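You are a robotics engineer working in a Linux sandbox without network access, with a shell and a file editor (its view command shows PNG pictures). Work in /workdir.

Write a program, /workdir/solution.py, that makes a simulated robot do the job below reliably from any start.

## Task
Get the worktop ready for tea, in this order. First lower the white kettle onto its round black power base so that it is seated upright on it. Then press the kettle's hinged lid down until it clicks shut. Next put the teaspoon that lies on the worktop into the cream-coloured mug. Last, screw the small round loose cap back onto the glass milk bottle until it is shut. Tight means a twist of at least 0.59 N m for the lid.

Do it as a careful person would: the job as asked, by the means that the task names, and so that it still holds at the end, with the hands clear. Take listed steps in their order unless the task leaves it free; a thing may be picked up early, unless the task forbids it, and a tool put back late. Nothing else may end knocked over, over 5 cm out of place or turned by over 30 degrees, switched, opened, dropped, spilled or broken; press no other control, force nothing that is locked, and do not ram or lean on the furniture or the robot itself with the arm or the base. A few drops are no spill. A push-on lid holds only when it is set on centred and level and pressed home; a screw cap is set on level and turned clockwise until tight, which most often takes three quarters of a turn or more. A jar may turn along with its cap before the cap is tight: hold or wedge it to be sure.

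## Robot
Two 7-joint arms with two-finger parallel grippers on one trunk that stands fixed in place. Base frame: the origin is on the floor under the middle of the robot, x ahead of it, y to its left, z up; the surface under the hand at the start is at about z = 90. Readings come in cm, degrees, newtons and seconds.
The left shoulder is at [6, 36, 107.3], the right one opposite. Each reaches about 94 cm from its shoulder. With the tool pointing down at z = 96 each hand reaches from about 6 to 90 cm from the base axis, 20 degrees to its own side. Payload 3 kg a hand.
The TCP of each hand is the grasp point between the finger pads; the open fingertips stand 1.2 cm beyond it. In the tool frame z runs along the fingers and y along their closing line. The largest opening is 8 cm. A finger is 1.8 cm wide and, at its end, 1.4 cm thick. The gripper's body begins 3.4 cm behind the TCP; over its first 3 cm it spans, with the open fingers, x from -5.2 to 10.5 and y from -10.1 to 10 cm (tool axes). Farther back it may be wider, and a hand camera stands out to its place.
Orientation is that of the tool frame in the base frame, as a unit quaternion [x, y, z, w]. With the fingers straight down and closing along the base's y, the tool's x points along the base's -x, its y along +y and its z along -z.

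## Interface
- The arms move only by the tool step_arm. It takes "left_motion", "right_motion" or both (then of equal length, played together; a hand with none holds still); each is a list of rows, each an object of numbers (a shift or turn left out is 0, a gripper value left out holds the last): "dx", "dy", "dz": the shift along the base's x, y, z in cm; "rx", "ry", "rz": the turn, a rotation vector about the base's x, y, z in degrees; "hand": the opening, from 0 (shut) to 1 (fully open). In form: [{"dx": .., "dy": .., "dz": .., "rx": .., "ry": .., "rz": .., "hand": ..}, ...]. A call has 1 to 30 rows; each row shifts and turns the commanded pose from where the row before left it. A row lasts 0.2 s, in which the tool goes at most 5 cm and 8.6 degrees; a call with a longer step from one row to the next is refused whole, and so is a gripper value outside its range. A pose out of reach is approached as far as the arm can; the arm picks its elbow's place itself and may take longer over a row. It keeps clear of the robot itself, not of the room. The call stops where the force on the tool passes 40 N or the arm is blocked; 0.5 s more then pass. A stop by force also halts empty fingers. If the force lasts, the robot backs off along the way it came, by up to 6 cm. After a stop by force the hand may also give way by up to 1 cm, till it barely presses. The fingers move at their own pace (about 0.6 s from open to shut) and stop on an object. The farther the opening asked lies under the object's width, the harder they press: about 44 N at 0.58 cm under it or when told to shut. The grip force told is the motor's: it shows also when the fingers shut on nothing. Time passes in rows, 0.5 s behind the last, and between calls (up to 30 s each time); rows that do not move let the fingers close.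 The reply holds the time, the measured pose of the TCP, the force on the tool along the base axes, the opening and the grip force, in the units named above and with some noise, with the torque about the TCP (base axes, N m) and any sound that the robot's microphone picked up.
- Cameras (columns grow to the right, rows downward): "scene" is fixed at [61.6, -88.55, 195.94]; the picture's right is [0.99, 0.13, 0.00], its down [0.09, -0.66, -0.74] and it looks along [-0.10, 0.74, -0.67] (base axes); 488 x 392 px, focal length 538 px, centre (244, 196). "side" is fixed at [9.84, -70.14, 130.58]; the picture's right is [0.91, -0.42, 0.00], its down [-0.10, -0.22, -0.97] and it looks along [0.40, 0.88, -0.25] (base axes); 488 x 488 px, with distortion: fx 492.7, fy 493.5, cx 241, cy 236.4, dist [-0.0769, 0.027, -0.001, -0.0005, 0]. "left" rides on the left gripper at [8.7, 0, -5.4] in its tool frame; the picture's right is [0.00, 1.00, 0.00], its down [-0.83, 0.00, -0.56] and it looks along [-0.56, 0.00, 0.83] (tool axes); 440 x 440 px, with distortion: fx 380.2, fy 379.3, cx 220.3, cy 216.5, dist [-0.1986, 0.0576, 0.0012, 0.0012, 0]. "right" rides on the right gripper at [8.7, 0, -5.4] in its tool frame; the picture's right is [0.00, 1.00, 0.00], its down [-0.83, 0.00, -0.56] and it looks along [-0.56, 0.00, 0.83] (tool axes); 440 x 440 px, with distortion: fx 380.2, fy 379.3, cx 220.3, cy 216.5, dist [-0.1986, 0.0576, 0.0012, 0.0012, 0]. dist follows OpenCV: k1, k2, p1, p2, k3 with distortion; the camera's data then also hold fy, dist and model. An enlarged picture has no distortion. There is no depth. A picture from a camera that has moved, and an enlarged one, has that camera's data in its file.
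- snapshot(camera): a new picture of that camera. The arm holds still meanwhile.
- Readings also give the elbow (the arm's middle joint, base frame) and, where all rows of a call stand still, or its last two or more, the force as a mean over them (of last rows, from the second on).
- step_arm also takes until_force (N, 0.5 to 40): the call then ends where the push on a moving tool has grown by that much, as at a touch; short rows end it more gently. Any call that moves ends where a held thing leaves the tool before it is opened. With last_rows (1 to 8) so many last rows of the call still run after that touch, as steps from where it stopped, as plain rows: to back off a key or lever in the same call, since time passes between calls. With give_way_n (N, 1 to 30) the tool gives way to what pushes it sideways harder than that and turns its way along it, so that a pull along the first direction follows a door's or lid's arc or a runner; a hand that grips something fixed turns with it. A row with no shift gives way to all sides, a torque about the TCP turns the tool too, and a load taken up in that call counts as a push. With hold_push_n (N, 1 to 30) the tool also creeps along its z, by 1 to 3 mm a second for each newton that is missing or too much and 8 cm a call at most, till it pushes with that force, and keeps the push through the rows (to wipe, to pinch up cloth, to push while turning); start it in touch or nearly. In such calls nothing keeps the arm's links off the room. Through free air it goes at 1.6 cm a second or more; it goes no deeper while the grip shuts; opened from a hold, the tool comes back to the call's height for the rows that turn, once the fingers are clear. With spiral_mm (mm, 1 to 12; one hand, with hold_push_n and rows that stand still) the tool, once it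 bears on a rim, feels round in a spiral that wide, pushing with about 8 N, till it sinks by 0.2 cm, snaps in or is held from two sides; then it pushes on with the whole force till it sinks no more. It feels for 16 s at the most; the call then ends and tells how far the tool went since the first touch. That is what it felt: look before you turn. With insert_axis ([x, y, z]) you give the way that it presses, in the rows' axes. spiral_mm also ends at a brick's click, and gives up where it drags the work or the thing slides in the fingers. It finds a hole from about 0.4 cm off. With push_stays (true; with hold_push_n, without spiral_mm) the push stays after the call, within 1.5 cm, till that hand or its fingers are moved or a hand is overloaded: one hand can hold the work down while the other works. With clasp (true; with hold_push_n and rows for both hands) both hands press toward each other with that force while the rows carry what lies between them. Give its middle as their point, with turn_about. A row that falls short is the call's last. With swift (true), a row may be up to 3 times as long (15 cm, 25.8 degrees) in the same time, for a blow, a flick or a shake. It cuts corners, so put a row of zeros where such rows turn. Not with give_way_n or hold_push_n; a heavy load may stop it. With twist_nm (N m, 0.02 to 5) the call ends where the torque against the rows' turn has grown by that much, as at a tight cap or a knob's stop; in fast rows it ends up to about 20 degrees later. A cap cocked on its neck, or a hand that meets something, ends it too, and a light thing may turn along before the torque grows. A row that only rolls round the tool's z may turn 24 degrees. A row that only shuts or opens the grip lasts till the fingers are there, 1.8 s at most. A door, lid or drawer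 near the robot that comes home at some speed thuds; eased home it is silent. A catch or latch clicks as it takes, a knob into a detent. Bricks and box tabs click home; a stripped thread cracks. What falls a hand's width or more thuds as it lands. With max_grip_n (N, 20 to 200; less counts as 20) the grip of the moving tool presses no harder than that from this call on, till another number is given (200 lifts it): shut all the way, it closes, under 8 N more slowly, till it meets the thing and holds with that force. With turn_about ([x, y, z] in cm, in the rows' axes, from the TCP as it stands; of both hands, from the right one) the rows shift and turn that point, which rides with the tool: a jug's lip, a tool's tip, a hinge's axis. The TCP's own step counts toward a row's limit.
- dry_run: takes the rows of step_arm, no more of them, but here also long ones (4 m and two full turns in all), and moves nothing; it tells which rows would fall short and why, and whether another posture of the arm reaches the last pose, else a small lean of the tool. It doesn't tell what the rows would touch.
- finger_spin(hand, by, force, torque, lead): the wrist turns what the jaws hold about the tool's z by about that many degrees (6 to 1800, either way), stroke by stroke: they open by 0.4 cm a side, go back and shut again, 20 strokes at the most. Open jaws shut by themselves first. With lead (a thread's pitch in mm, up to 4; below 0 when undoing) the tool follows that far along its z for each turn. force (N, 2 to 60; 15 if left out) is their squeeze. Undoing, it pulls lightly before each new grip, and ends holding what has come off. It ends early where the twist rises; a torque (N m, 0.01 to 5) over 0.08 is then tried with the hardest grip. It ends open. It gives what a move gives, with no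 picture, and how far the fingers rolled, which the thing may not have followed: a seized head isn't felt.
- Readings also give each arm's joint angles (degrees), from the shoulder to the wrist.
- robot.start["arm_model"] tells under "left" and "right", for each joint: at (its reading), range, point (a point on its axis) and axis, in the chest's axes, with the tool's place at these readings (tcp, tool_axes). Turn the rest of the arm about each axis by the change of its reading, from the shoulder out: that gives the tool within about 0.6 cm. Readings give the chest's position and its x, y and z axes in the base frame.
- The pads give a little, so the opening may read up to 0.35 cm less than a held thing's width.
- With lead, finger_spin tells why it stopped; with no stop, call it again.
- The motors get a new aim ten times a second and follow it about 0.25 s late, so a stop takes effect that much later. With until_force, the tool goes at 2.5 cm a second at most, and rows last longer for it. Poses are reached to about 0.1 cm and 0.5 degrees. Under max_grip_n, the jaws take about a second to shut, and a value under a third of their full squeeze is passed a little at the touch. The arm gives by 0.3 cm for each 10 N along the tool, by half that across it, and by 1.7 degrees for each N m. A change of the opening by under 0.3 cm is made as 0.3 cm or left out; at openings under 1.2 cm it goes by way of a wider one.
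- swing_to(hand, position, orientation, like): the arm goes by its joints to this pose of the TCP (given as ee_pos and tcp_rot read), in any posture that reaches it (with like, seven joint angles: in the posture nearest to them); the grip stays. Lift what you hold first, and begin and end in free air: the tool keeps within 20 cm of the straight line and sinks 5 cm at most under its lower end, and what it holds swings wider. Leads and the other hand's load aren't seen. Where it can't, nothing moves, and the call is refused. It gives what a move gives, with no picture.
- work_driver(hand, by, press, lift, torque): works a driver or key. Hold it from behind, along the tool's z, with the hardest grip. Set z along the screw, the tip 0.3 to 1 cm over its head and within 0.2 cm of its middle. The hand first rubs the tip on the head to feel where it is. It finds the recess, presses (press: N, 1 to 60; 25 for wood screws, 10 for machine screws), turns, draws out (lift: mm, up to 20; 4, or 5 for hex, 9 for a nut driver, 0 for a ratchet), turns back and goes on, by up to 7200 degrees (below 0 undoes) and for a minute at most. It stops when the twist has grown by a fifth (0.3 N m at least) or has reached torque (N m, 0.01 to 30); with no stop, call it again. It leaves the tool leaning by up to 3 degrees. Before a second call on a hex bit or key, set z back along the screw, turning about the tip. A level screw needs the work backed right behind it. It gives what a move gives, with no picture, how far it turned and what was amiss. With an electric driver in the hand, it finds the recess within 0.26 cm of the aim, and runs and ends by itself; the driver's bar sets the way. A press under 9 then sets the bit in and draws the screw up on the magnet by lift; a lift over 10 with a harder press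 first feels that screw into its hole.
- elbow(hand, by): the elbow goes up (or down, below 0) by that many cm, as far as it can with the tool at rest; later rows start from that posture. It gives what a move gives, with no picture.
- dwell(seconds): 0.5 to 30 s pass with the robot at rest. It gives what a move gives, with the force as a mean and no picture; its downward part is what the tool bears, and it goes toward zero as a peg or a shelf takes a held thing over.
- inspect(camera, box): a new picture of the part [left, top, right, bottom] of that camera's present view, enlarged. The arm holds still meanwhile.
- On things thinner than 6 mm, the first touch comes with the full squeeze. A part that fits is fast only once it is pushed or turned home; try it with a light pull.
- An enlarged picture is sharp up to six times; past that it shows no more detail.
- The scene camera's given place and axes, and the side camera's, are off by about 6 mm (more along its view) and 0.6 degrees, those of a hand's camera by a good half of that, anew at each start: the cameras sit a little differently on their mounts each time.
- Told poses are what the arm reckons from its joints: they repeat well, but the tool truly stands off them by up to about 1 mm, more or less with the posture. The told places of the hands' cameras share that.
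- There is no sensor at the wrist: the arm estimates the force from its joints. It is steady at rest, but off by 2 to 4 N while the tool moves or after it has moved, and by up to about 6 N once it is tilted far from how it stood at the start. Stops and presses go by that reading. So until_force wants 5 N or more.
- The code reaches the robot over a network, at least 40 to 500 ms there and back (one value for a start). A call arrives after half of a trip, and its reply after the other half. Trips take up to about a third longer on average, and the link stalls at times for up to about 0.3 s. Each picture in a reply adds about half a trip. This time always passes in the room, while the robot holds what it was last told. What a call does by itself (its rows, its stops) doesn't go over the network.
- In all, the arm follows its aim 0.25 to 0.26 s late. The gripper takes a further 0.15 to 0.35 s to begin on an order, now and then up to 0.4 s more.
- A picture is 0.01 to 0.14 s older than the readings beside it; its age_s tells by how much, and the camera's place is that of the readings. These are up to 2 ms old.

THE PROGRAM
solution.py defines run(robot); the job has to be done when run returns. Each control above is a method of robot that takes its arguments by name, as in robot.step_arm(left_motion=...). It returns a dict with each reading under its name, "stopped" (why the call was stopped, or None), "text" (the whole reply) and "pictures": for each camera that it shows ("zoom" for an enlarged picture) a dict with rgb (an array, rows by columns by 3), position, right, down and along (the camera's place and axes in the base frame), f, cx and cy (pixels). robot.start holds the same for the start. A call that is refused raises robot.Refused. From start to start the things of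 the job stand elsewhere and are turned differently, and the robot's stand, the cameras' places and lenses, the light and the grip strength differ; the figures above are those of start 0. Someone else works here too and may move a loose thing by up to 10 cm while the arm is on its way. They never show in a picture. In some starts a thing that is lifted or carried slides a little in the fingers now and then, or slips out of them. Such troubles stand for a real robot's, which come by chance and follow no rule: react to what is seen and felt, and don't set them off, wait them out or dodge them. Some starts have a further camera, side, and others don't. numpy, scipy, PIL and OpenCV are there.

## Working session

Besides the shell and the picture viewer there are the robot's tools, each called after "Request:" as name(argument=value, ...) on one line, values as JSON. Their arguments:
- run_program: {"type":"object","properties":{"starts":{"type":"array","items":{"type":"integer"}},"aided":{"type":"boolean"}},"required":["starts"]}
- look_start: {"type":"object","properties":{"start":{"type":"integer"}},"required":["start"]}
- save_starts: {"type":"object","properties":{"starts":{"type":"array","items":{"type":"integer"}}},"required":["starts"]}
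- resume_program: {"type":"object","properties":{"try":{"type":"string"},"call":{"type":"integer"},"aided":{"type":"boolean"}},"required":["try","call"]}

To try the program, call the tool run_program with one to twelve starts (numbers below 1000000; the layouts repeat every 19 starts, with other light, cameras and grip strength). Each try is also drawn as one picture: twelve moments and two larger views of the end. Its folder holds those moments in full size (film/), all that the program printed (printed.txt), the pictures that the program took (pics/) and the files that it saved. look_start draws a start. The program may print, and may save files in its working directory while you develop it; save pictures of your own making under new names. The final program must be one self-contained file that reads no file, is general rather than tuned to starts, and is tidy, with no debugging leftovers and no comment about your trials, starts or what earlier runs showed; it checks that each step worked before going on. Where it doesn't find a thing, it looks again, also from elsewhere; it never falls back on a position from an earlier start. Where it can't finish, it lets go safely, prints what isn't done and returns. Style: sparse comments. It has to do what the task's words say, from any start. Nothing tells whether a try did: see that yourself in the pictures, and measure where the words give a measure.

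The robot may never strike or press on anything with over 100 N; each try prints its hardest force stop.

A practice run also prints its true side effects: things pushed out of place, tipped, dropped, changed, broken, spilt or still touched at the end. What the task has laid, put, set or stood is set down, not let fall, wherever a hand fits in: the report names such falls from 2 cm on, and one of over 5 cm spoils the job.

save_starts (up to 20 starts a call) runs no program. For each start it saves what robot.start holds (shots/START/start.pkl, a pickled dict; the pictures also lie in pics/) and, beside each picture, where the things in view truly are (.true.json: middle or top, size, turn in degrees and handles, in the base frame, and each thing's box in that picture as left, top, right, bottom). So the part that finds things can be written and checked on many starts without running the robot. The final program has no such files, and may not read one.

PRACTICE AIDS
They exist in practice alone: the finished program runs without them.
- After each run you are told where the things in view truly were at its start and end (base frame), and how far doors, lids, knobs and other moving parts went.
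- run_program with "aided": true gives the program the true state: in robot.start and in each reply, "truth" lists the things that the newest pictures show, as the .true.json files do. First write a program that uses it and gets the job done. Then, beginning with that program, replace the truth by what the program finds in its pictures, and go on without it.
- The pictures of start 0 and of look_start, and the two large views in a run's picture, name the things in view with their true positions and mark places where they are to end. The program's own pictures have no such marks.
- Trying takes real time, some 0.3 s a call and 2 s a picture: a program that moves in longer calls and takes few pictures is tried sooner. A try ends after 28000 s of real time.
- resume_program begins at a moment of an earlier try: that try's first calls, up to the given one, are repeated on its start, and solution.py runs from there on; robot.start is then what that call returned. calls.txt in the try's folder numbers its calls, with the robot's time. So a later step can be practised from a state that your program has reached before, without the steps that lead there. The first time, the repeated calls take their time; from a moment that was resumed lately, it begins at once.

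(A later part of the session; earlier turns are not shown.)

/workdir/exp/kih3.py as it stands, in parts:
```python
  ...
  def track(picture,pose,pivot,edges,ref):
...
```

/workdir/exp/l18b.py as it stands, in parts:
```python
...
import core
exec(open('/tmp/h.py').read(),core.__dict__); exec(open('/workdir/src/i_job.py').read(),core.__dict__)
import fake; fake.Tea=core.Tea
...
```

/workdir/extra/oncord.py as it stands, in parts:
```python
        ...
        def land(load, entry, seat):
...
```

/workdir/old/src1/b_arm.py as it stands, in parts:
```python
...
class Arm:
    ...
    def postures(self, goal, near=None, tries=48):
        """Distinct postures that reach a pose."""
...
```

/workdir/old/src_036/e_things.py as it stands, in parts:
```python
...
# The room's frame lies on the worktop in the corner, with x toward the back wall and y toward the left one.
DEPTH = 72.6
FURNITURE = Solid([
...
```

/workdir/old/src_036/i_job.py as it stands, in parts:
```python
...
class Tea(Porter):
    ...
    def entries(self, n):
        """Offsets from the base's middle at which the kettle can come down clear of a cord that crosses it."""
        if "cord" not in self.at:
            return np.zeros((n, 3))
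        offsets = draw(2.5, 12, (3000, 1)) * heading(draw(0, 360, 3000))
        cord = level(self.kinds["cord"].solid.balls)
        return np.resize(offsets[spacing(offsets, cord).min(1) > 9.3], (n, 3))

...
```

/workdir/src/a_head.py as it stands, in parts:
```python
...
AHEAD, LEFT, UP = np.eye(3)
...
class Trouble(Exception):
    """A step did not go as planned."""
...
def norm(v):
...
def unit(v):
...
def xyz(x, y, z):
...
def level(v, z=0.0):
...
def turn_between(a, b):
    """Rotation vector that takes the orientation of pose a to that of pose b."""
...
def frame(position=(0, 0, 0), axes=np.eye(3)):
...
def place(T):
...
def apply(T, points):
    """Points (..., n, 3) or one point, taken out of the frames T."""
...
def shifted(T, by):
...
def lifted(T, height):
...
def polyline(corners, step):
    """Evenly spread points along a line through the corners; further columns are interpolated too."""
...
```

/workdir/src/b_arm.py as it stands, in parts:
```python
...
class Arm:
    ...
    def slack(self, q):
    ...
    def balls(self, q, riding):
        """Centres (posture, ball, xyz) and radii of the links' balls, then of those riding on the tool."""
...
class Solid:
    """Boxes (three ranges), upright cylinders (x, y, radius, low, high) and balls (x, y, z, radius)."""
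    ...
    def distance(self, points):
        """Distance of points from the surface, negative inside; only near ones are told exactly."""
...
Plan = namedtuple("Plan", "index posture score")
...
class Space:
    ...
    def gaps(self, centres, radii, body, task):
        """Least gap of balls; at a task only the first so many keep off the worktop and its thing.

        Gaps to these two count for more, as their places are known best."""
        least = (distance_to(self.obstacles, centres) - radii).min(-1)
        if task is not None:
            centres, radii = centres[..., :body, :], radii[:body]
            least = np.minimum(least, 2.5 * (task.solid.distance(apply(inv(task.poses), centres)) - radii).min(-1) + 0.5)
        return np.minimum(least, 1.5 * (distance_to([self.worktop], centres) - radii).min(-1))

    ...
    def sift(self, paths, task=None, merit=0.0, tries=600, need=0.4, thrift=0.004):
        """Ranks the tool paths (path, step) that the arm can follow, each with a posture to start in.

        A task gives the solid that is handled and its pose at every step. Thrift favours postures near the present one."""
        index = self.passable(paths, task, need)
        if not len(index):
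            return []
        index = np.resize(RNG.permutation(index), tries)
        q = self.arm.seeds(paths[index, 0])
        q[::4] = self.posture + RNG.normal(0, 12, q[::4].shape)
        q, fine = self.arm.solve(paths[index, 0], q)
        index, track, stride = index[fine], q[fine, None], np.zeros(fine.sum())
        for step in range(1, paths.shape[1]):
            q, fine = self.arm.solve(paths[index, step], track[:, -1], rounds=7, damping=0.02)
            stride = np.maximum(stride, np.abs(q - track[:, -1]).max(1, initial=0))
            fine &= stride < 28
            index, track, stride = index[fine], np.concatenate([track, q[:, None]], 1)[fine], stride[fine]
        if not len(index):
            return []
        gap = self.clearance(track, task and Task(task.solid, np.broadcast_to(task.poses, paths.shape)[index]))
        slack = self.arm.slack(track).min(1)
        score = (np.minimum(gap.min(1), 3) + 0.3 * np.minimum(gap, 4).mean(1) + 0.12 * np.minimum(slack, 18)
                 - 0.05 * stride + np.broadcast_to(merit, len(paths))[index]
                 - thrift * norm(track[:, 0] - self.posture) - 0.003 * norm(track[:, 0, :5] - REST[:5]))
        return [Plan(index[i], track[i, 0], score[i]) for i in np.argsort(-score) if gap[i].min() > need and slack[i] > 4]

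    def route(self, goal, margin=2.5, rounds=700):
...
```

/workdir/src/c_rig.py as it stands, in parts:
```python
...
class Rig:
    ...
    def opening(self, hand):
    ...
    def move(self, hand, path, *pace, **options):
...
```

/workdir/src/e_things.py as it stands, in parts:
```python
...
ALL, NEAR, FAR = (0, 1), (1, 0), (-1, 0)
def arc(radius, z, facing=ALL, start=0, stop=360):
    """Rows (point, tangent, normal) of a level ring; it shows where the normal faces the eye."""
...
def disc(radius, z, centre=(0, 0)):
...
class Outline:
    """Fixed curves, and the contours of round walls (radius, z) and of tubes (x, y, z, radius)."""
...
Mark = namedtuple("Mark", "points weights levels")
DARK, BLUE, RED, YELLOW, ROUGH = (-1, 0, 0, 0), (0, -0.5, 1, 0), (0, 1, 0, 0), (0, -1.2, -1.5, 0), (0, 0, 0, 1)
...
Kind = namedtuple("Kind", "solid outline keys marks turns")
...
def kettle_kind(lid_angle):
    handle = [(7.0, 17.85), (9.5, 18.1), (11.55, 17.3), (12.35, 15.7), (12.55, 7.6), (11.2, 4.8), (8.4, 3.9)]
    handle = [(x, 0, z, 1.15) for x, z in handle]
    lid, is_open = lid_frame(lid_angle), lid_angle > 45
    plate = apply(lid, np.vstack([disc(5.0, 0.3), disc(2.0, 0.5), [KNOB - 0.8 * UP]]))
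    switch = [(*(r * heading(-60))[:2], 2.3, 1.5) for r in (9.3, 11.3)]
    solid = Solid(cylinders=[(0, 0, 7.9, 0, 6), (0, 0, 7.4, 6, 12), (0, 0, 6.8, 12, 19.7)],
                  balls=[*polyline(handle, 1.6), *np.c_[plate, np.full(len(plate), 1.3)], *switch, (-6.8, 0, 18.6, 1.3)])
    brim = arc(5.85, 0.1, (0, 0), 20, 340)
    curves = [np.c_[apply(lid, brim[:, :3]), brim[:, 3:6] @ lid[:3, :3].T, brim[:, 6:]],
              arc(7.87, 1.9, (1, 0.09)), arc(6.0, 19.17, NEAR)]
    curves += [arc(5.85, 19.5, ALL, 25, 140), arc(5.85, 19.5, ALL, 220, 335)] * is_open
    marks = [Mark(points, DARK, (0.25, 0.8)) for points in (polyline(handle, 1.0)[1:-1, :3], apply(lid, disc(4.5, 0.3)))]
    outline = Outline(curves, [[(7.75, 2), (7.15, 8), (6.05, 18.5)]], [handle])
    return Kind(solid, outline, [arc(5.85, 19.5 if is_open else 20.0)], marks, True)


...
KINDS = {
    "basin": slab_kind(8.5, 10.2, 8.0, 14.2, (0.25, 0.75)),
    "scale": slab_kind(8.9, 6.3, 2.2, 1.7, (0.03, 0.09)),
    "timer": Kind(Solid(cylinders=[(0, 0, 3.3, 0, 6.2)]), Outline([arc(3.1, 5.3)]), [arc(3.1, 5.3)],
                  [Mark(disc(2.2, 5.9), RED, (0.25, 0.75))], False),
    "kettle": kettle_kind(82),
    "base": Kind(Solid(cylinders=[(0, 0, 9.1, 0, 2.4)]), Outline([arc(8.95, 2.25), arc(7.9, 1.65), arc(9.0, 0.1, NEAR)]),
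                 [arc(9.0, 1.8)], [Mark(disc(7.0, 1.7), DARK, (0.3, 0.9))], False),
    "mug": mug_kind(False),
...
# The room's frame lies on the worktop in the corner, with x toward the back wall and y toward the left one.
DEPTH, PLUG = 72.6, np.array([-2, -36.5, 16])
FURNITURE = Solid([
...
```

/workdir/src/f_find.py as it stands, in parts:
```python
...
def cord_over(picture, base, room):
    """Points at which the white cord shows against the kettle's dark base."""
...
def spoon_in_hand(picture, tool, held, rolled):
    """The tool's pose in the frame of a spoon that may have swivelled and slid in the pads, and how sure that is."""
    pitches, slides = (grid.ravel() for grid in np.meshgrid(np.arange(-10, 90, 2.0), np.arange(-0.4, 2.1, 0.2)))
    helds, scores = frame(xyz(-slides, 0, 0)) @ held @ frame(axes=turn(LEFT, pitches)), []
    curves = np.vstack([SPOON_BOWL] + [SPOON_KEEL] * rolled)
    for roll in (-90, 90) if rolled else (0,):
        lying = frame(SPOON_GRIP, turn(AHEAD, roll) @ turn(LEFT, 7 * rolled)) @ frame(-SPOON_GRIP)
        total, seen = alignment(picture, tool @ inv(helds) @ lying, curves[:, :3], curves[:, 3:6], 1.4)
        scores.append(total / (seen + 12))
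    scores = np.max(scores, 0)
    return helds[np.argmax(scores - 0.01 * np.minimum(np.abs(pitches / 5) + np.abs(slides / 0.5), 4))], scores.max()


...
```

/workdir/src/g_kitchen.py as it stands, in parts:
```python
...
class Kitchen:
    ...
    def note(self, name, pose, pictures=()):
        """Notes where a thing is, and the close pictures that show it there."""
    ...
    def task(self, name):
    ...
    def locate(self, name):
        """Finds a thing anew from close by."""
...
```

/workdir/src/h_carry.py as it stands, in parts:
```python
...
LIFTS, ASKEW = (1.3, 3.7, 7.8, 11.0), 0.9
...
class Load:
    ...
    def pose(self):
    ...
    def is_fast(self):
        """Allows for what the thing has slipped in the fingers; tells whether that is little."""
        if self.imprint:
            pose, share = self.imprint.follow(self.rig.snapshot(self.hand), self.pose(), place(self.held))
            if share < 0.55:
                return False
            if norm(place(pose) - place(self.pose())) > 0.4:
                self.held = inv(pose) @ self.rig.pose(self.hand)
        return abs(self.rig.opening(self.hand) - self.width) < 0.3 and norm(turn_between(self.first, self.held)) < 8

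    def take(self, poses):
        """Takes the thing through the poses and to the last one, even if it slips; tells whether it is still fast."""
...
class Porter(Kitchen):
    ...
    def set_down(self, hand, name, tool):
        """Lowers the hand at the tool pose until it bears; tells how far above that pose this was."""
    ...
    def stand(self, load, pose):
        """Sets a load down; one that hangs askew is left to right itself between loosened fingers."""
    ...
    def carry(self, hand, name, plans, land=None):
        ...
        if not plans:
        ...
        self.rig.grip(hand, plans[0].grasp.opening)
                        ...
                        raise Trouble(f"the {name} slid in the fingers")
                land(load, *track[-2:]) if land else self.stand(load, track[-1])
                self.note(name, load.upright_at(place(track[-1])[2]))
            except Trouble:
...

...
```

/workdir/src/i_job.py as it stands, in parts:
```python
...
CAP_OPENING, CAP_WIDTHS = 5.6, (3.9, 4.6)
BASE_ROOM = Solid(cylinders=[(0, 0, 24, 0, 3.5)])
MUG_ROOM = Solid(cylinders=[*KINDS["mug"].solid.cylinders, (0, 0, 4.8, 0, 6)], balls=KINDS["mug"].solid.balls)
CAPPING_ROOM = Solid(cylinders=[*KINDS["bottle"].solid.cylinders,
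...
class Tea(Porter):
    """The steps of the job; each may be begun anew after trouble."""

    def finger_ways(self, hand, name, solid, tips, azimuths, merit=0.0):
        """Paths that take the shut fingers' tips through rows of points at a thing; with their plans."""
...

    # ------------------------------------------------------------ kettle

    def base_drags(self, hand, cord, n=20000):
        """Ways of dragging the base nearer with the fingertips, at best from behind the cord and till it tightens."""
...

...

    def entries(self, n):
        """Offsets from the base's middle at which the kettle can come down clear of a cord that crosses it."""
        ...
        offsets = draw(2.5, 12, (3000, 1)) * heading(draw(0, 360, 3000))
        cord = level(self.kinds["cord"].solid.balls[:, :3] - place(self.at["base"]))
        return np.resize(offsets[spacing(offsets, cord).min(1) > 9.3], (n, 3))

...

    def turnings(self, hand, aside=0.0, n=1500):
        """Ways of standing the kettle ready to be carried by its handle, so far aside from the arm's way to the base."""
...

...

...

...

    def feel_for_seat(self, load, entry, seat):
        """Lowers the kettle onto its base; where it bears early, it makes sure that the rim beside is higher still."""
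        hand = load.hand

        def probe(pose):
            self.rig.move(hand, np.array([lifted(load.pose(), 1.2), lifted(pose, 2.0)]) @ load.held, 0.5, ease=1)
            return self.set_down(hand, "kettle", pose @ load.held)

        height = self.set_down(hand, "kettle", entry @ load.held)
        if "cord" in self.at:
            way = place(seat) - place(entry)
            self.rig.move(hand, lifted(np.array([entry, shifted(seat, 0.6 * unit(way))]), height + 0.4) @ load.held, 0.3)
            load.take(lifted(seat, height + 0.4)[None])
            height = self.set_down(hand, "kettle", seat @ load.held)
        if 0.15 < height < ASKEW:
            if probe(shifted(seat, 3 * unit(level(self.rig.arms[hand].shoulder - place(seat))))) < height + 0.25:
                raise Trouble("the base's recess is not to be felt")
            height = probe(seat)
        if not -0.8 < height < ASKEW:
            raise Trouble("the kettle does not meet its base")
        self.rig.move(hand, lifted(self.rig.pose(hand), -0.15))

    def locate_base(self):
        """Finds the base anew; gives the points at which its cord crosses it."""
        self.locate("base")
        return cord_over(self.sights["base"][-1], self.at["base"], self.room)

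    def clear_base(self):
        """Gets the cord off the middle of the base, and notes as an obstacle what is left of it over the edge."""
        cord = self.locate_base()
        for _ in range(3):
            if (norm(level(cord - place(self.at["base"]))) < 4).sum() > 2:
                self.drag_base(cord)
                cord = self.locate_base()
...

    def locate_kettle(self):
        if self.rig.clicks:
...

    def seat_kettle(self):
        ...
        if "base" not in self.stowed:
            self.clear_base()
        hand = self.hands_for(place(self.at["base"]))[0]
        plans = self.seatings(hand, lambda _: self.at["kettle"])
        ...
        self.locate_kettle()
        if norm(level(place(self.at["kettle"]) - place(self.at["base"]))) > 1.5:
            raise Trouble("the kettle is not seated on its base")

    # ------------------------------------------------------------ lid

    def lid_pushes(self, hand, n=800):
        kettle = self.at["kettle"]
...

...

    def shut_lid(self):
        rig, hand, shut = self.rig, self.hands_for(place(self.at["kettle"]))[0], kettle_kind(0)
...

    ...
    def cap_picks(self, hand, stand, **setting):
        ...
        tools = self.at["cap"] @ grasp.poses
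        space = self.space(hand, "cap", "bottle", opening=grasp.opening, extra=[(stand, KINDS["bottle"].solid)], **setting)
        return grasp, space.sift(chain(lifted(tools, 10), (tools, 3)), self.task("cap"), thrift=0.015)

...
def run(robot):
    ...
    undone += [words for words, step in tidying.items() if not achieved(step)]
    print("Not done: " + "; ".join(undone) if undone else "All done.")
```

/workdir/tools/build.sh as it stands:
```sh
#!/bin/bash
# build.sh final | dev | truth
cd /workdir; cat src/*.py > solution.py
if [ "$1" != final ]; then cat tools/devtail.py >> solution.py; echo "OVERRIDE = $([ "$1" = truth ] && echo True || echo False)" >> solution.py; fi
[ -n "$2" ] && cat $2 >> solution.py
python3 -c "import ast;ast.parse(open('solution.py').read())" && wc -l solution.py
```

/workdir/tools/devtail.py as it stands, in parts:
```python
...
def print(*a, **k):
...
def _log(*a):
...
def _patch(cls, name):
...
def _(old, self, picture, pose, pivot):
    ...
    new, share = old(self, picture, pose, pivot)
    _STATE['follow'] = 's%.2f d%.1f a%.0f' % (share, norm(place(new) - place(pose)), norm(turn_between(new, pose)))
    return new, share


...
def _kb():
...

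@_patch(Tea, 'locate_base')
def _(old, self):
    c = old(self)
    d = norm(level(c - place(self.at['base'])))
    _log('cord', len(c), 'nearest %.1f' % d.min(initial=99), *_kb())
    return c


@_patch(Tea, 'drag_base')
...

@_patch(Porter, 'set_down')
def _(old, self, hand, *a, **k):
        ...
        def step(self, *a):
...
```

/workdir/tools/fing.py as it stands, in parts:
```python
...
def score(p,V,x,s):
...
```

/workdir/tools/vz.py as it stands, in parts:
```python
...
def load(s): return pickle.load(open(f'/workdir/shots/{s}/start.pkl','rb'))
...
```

```bash
cd /workdir && python3 - <<'E'
import glob,re,os
for d in sorted(glob.glob('runs/03*')):
    f=d+'/log.txt'
    if not os.path.exists(f): continue
    g=None;k=None
    for l in open(f):
        if '] carry ' in l: k=l.split('] carry ')[1].split()[0]; op=l.split('open')[-1].strip()
        if '] grip ' in l: g=l.split('] grip ')[1].split()[1]
        if '] legs ' in l and k=='kettle' and op=='4.6':
            legs=re.findall(r'\[([\d.-]+) w([\d.]+) ?([^\]]*)\]',l.split('] legs ')[1])
            out=[];pw=None
            for i,(z,w,r) in enumerate(legs):
                m=re.search(r'a(\d+)',r)
                if w!=pw or (m and int(m.group(1))>=3) or 'LOOSE' in r: out.append('%d:%s %s'%(i,w,re.sub(r's[\d.]+ ','',r)))
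                pw=w
            print(d[5:],g,len(legs),' | '.join(out)[:200])
E
```

```text
033_start9 2.43 0 
035_start10 2.46 11 0:2.46 d0.0 a0 t1 | 1:2.44 d0.0 a0 t0
035_start13 2.52 12 0:2.52 d0.2 a1 t1 | 6:2.54 d0.2 a0 t1 | 7:2.48 d2.6 a9 t10 LOOSE | 8:2.45 d1.9 a10 t4 LOOSE
035_start13 2.47 15 0:2.47 d0.0 a0 t0 | 4:2.38 d0.6 a2 t2 | 5:2.39 d0.2 a1 t1 | 6:2.43 d1.1 a8 t5 | 7:2.43 d1.3 a4 t2 | 8:2.39 d0.4 a8 t5
035_start18 2.45 23 0:2.45 d0.0 a0 t1 | 8:2.38 d0.5 a3 t2 | 9:2.38 d0.9 a4 t2 | 11:2.38 d0.5 a3 t4 | 20:2.38 d1.1 a4 t4
035_start18 2.43 23 0:2.43 d0.0 a0 t1 | 5:2.39 d0.7 a2 t2 | 11:2.38 d0.2 a1 t1
035_start18 2.45 23 0:2.45 d0.1 a0 t1 | 11:2.43 d0.2 a1 t0
035_start18 2.49 23 0:2.38 d1.0 a4 t3 | 1:2.38 d1.5 a5 t1 | 8:2.38 d0.6 a3 t2 | 9:2.38 d0.4 a3 t2
035_start18 2.51 23 0:2.53 d0.1 a0 t1 | 11:2.41 d0.5 a2 t2 | 19:2.38 d0.9 a3 t1 | 20:2.38 d0.7 a3 t3
035_start18 2.49 23 0:2.49 d0.4 a1 t0 | 7:2.41 d0.3 a2 t1 | 16:2.38 d0.8 a3 t1 | 22:2.38 d2.0 a6 t1 LOOSE
035_start18 2.47 23 0:2.47 d0.1 a0 t0 | 11:2.45 d0.1 a0 t0 | 17:2.38 d0.4 a3 t2 | 18:2.38 d0.5 a4 t3
035_start18 2.47 23 0:2.47 d0.1 a0 t1 | 11:2.45 d0.2 a1 t0 | 19:2.39 d0.9 a3 t2
035_start8 2.41 12 0:2.41 d0.5 a1 t2 | 6:2.41 d2.1 a5 t2
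036_start13 2.47 4 0:2.47 d0.0 a0 t0 | 2:2.47 d2.9 a9 t0 LOOSE | 3:2.47 d0.6 a2 t6 LOOSE
036_start18 2.43 22 0:2.43 d0.1 a0 t1 | 5:2.38 d0.1 a2 t1 | 10:2.39 d2.5 a9 t4 LOOSE | 11:2.38 d1.3 a10 t1 LOOSE | 12:2.38 d0.3 a12 t2 LOOSE | 13:2.38 d0.7 a11 t2 LOOSE | 14:2.38 d0.9 a11 t2 LOOSE | 15:2.38 d0.7 a12 t1 L
037_start13 2.48 11 0:2.48 d0.0 a0 t0 | 9:2.47 d0.0 a0 t0
038_start18 2.43 12 0:2.43 d0.1 a0 t2 | 3:2.41 d0.1 a0 t0
038_start37 2.44 12 0:2.44 d0.0 a0 t1
039_start18 2.47 20 0:2.43 d1.3 a4 t4
039_start18 2.45 14 0:2.36 d0.1 a3 t1 | 1:2.36 d1.1 a6 t2 | 9:2.36 d0.7 a4 t4 | 10:2.36 d0.7 a4 t4
039_start37 2.43 13 0:2.41 d0.3 a1 t2 | 12:2.39 d0.0 a0 t1
```

```bash
cd /workdir && grep -h "cord " runs/03[5-9]*/log.txt | grep nearest | cut -c1-50 | sort | uniq | head -8; grep -l "cord" runs/037_start13/log.txt; grep -h nearest runs/037_start13/log.txt; cp -r src old/src_039_drag && python3 - <<'E'
import re
p='src/i_job.py'; s=open(p).read()
a=s.index('    def base_drags('); b=s.index('    def entries(')
s=s[:a]+s[b:]
s=s.replace('BASE_ROOM = Solid(cylinders=[(0, 0, 24, 0, 3.5)])\n','')
old=open('old/src_036/i_job.py').read()
ta=old[old.index('    def turnings('):old.index('    def feel_for_seat(')]
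s=s[:s.index('    def turnings(')]+ta+s[s.index('    def feel_for_seat('):]
a=s.index('    def feel_for_seat('); b=s.index('    def locate_kettle(')
s=s[:a]+'''    def feel_for_seat(self, load, entry, seat):
        """Lowers the kettle onto its base; where it bears early, it makes sure that the rim beside is higher still."""
        rig, hand = self.rig, load.hand

        def probe(pose):
            rig.move(hand, np.array([lifted(load.pose(), 1.2), lifted(pose, 2.0)]) @ load.held, 0.5, ease=1)
            return self.set_down(hand, "kettle", pose @ load.held)

        height = self.set_down(hand, "kettle", entry @ load.held)
        if "cord" in self.at:
            sweep = np.array([entry, shifted(seat, 0.6 * unit(place(seat) - place(entry)))])
            rig.move(hand, lifted(sweep, height + 0.4) @ load.held, 0.3)
            load.take(lifted(seat, height + 0.4)[None])
            height = self.set_down(hand, "kettle", seat @ load.held)
        if 0.15 < height < ASKEW and not self.cord_is_taut:
            if probe(shifted(seat, 3 * unit(level(rig.arms[hand].shoulder - place(seat))))) < height + 0.25:
                raise Trouble("the base's recess is not to be felt")
            height = probe(seat)
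        if not -0.8 < height < ASKEW + 0.6 * self.cord_is_taut:
            raise Trouble("the kettle does not meet its base")
        rig.move(hand, lifted(rig.pose(hand), -0.15))

    def locate_base(self):
        """Finds the base anew. A cord over its edge is noted, to be swept off; one across its middle is too taut."""
        self.locate("base")
        cord = level(cord_over(self.sights["base"][-1], self.at["base"], self.room) - place(self.at["base"]))
        self.cord_is_taut = (norm(cord) < 4).sum() > 2
        if len(cord) > 2 and not self.cord_is_taut:
            solid = Solid(balls=[(x, y, z, 0.6) for x, y, _ in cord for z in (3, 4.7)])
            self.kinds["cord"] = Kind(solid, outline=None, keys=(), marks=(), turns=False)
            self.note("cord", frame(place(self.at["base"])))

'''+s[b:]
s=s.replace('cord = level(self.kinds["cord"].solid.balls[:, :3] - place(self.at["base"]))','cord = level(self.kinds["cord"].solid.balls)')
s=s.replace('            self.clear_base()\n','            self.locate_base()\n')
s=s.replace('''place(self.at["base"]))) > 1.5:
            raise Trouble("the kettle is not seated on its base")
''','''place(self.at["base"]))) > (3 if self.cord_is_taut else 1.5):
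            raise Trouble("the kettle is not seated on its base")
''')
s=s.replace('''    """The steps of the job; each may be begun anew after trouble."""
''','''    """The steps of the job; each may be begun anew after trouble."""
    cord_is_taut = False
''')
s=s.replace('''    print("Not done: "''','''    undone += ["get the cord out from under the kettle"] * tea.cord_is_taut
    print("Not done: "''')
# finger ways back to the kettle only
a=s.index('    def finger_ways('); b=s.index('    # ------------------------------------------------------------ kettle')
s=s[:a]+s[b:]
fa=old[old.index('    def finger_ways('):old.index('    def shut_lid(')]
s=s[:s.index('    def lid_pushes(')]+fa+s[s.index('    def shut_lid('):]
s=s.replace('self.cord_is_taut = (norm(cord) < 4).sum() > 2','self.cord_is_taut = bool((norm(cord) < 4).sum() > 2)')
open(p,'w').write(s)
p='src/e_things.py'; s=open(p).read()
s=s.replace('DEPTH, PLUG = 72.6, np.array([-2, -36.5, 16])','DEPTH = 72.6'); open(p,'w').write(s)
p='src/f_find.py'; s=open(p).read()
s=s.replace('np.arange(-0.4, 2.1, 0.2)','np.arange(-2, 4.5, 0.2)'); open(p,'w').write(s)
p='src/h_carry.py'; s=open(p).read()
s=s.replace('''                land(load, *track[-2:]) if land else self.stand(load, track[-1])
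''','''                if land:
                    land(load, *track[-2:])
                else:
                    self.stand(load, track[-1])
''')
s=s.replace('''        return abs(self.rig.opening(self.hand) - self.width) < 0.3 and norm(turn_between(self.first, self.held)) < 8
''','''        slid, swivelled = norm(place(self.held) - place(self.first)), norm(turn_between(self.first, self.held))
        return abs(self.rig.opening(self.hand) - self.width) < 0.3 and slid < 1.0 and swivelled < 8
''')
open(p,'w').write(s)
p='tools/devtail.py'; s=open(p).read()
a=s.index("@_patch(Tea, 'locate_base')"); b=s.index("@_patch(Porter, 'set_down')")
s=s[:a]+'''@_patch(Tea, 'locate_base')
def _(old, self):
    old(self)
    c = level(cord_over(self.sights["base"][-1], self.at["base"], self.room) - place(self.at["base"]))
    _log('cord', len(c), 'nearest %.1f' % norm(c).min(initial=99), self.cord_is_taut, *_kb())


'''+s[b:]
s=s.replace("_STATE['follow'] = 's%.2f d%.1f a%.0f' % (share, norm(place(new) - place(pose)), norm(turn_between(new, pose)))","_STATE['follow'] = 's%.2f d%.1f p%.1f a%.0f' % (share, norm(place(new) - place(pose)), norm(apply(new, pivot) - apply(pose, pivot)), norm(turn_between(new, pose)))")
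open(p,'w').write(s)
E
tools/build.sh final; awk 'length>120{print FILENAME":"FNR": "length}' src/*.py; sed -n '/def finger_ways/,/def shut_lid/p' src/i_job.py
```

```text
[ 43.5 #27 p9] cord 49 nearest 1.0 | kettle [49.7 
[ 45.1 #30 p9] cord 58 nearest 0.6 | kettle [49.7 
[ 49.4 #29 p9] cord 57 nearest 0.4 | kettle [49.7 
[ 52.4 #29 p9] cord 58 nearest 0.4 | kettle [49.7 
[ 53.0 #31 p9] cord 60 nearest 1.0 | kettle [49.7 
[ 55.1 #27 p9] cord 14 nearest 7.2 | kettle [50.94
[ 82.9 #43 p10] cord 59 nearest 0.2 | kettle [49.7
[ 83.1 #43 p10] cord 59 nearest 0.0 | kettle [49.7
runs/037_start13/log.txt
[ 55.1 #27 p9] cord 14 nearest 7.2 | kettle [50.94 43.94 90.  ] t 0 base [92.6 44.6 90. ] yaw 140.0 t 0
1844 solution.py
src/b_arm.py:164: 121
src/b_arm.py:191: 123
src/b_arm.py:212: 122
src/e_things.py:72: 121
src/e_things.py:77: 121
src/e_things.py:141: 121
src/i_job.py:145: 122
src/i_job.py:277: 123
    def finger_ways(self, hand, tips, spread, lid_angle, merit=0.0):
        """Paths that take the shut fingers' tips through rows of points in the kettle's frame; with their plans."""
        n = len(tips)
        axes = tool_pose((0, 0, 0), 180 + draw(-spread, spread, n), draw(15, 78, n), draw(0, 360, n))[:, None, :3, :3]
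        paths = self.at["kettle"] @ backed(frame(tips, axes), 1.0)
        task = Task(kettle_kind(lid_angle).solid, self.at["kettle"])
        return paths, self.space(hand, "kettle", opening=0).sift(paths, task, merit, 1200, thrift=0.02)

    def lid_pushes(self, hand):
        return self.finger_ways(hand, np.tile(polyline([(13, 0, 28.6), (4, 0, 28.6)], 3), (800, 1, 1)), 100, 55)

    def lid_presses(self, hand, n=1500):
        """Presses on the knob or, where that is out of reach, on the lid beside it."""
        spots = xyz(draw(-3, 2.5, n), RNG.choice([-3.6, 3.6], n), 20.4)
        spots[::3] = apply(lid_frame(0), KNOB)
        return self.finger_ways(hand, spots[:, None] + np.outer([5, 2.5, 0], UP), 180, 0, spots[:, 2] - 0.3 * spots[:, 0])

    def shut_lid(self):
```

```bash
cd /workdir && python3 - <<'E'
def rep(p,a,b):
    s=open(p).read(); assert s.count(a)==1,(p,a); open(p,'w').write(s.replace(a,b))
rep('src/b_arm.py','''            least = np.minimum(least, 2.5 * (task.solid.distance(apply(inv(task.poses), centres)) - radii).min(-1) + 0.5)
''','''            handled = (task.solid.distance(apply(inv(task.poses), centres)) - radii).min(-1)
            least = np.minimum(least, 2.5 * handled + 0.5)
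''')
rep('src/b_arm.py','A task gives the solid that is handled and its pose at every step. Thrift favours postures near the present one."""','A task gives the solid that is handled and its pose at every step. Thrift favours nearby postures."""')
rep('src/b_arm.py','''        return [Plan(index[i], track[i, 0], score[i]) for i in np.argsort(-score) if gap[i].min() > need and slack[i] > 4]
''','''        fine = (gap.min(1) > need) & (slack > 4)
        return [Plan(index[i], track[i, 0], score[i]) for i in np.argsort(-score) if fine[i]]
''')
rep('src/e_things.py','''    solid = Solid(cylinders=[(0, 0, 7.9, 0, 6), (0, 0, 7.4, 6, 12), (0, 0, 6.8, 12, 19.7)],
                  balls=[*polyline(handle, 1.6), *np.c_[plate, np.full(len(plate), 1.3)], *switch, (-6.8, 0, 18.6, 1.3)])
''','''    solid = Solid(cylinders=[(0, 0, 7.9, 0, 6), (0, 0, 7.4, 6, 12), (0, 0, 6.8, 12, 19.7)],
                  balls=[*polyline(handle, 1.6), *[(*point, 1.3) for point in plate], *switch, (-6.8, 0, 18.6, 1.3)])
''')
rep('src/e_things.py','''    marks = [Mark(points, DARK, (0.25, 0.8)) for points in (polyline(handle, 1.0)[1:-1, :3], apply(lid, disc(4.5, 0.3)))]
''','''    marks = [Mark(part, DARK, (0.25, 0.8)) for part in (polyline(handle, 1.0)[1:-1, :3], apply(lid, disc(4.5, 0.3)))]
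''')
rep('src/e_things.py','''    "base": Kind(Solid(cylinders=[(0, 0, 9.1, 0, 2.4)]), Outline([arc(8.95, 2.25), arc(7.9, 1.65), arc(9.0, 0.1, NEAR)]),
''','''    "base": Kind(Solid(cylinders=[(0, 0, 9.1, 0, 2.4)]), Outline([arc(8.95, 2.25), arc(7.9, 1.65), arc(9, 0.1, NEAR)]),
''')
rep('src/i_job.py','''        return self.finger_ways(hand, spots[:, None] + np.outer([5, 2.5, 0], UP), 180, 0, spots[:, 2] - 0.3 * spots[:, 0])
''','''        return self.finger_ways(hand, spots[:, None] + xyz(0, 0, [5, 2.5, 0]), 180, 0, spots[:, 2] - 0.3 * spots[:, 0])
''')
rep('src/i_job.py','''        space = self.space(hand, "cap", "bottle", opening=grasp.opening, extra=[(stand, KINDS["bottle"].solid)], **setting)
''','''        bottle = (stand, KINDS["bottle"].solid)
        space = self.space(hand, "cap", "bottle", opening=grasp.opening, extra=[bottle], **setting)
''')
E
tools/build.sh dev; awk 'length>120{print FILENAME":"FNR": "length}' src/*.py
```

```text
2136 solution.py
```

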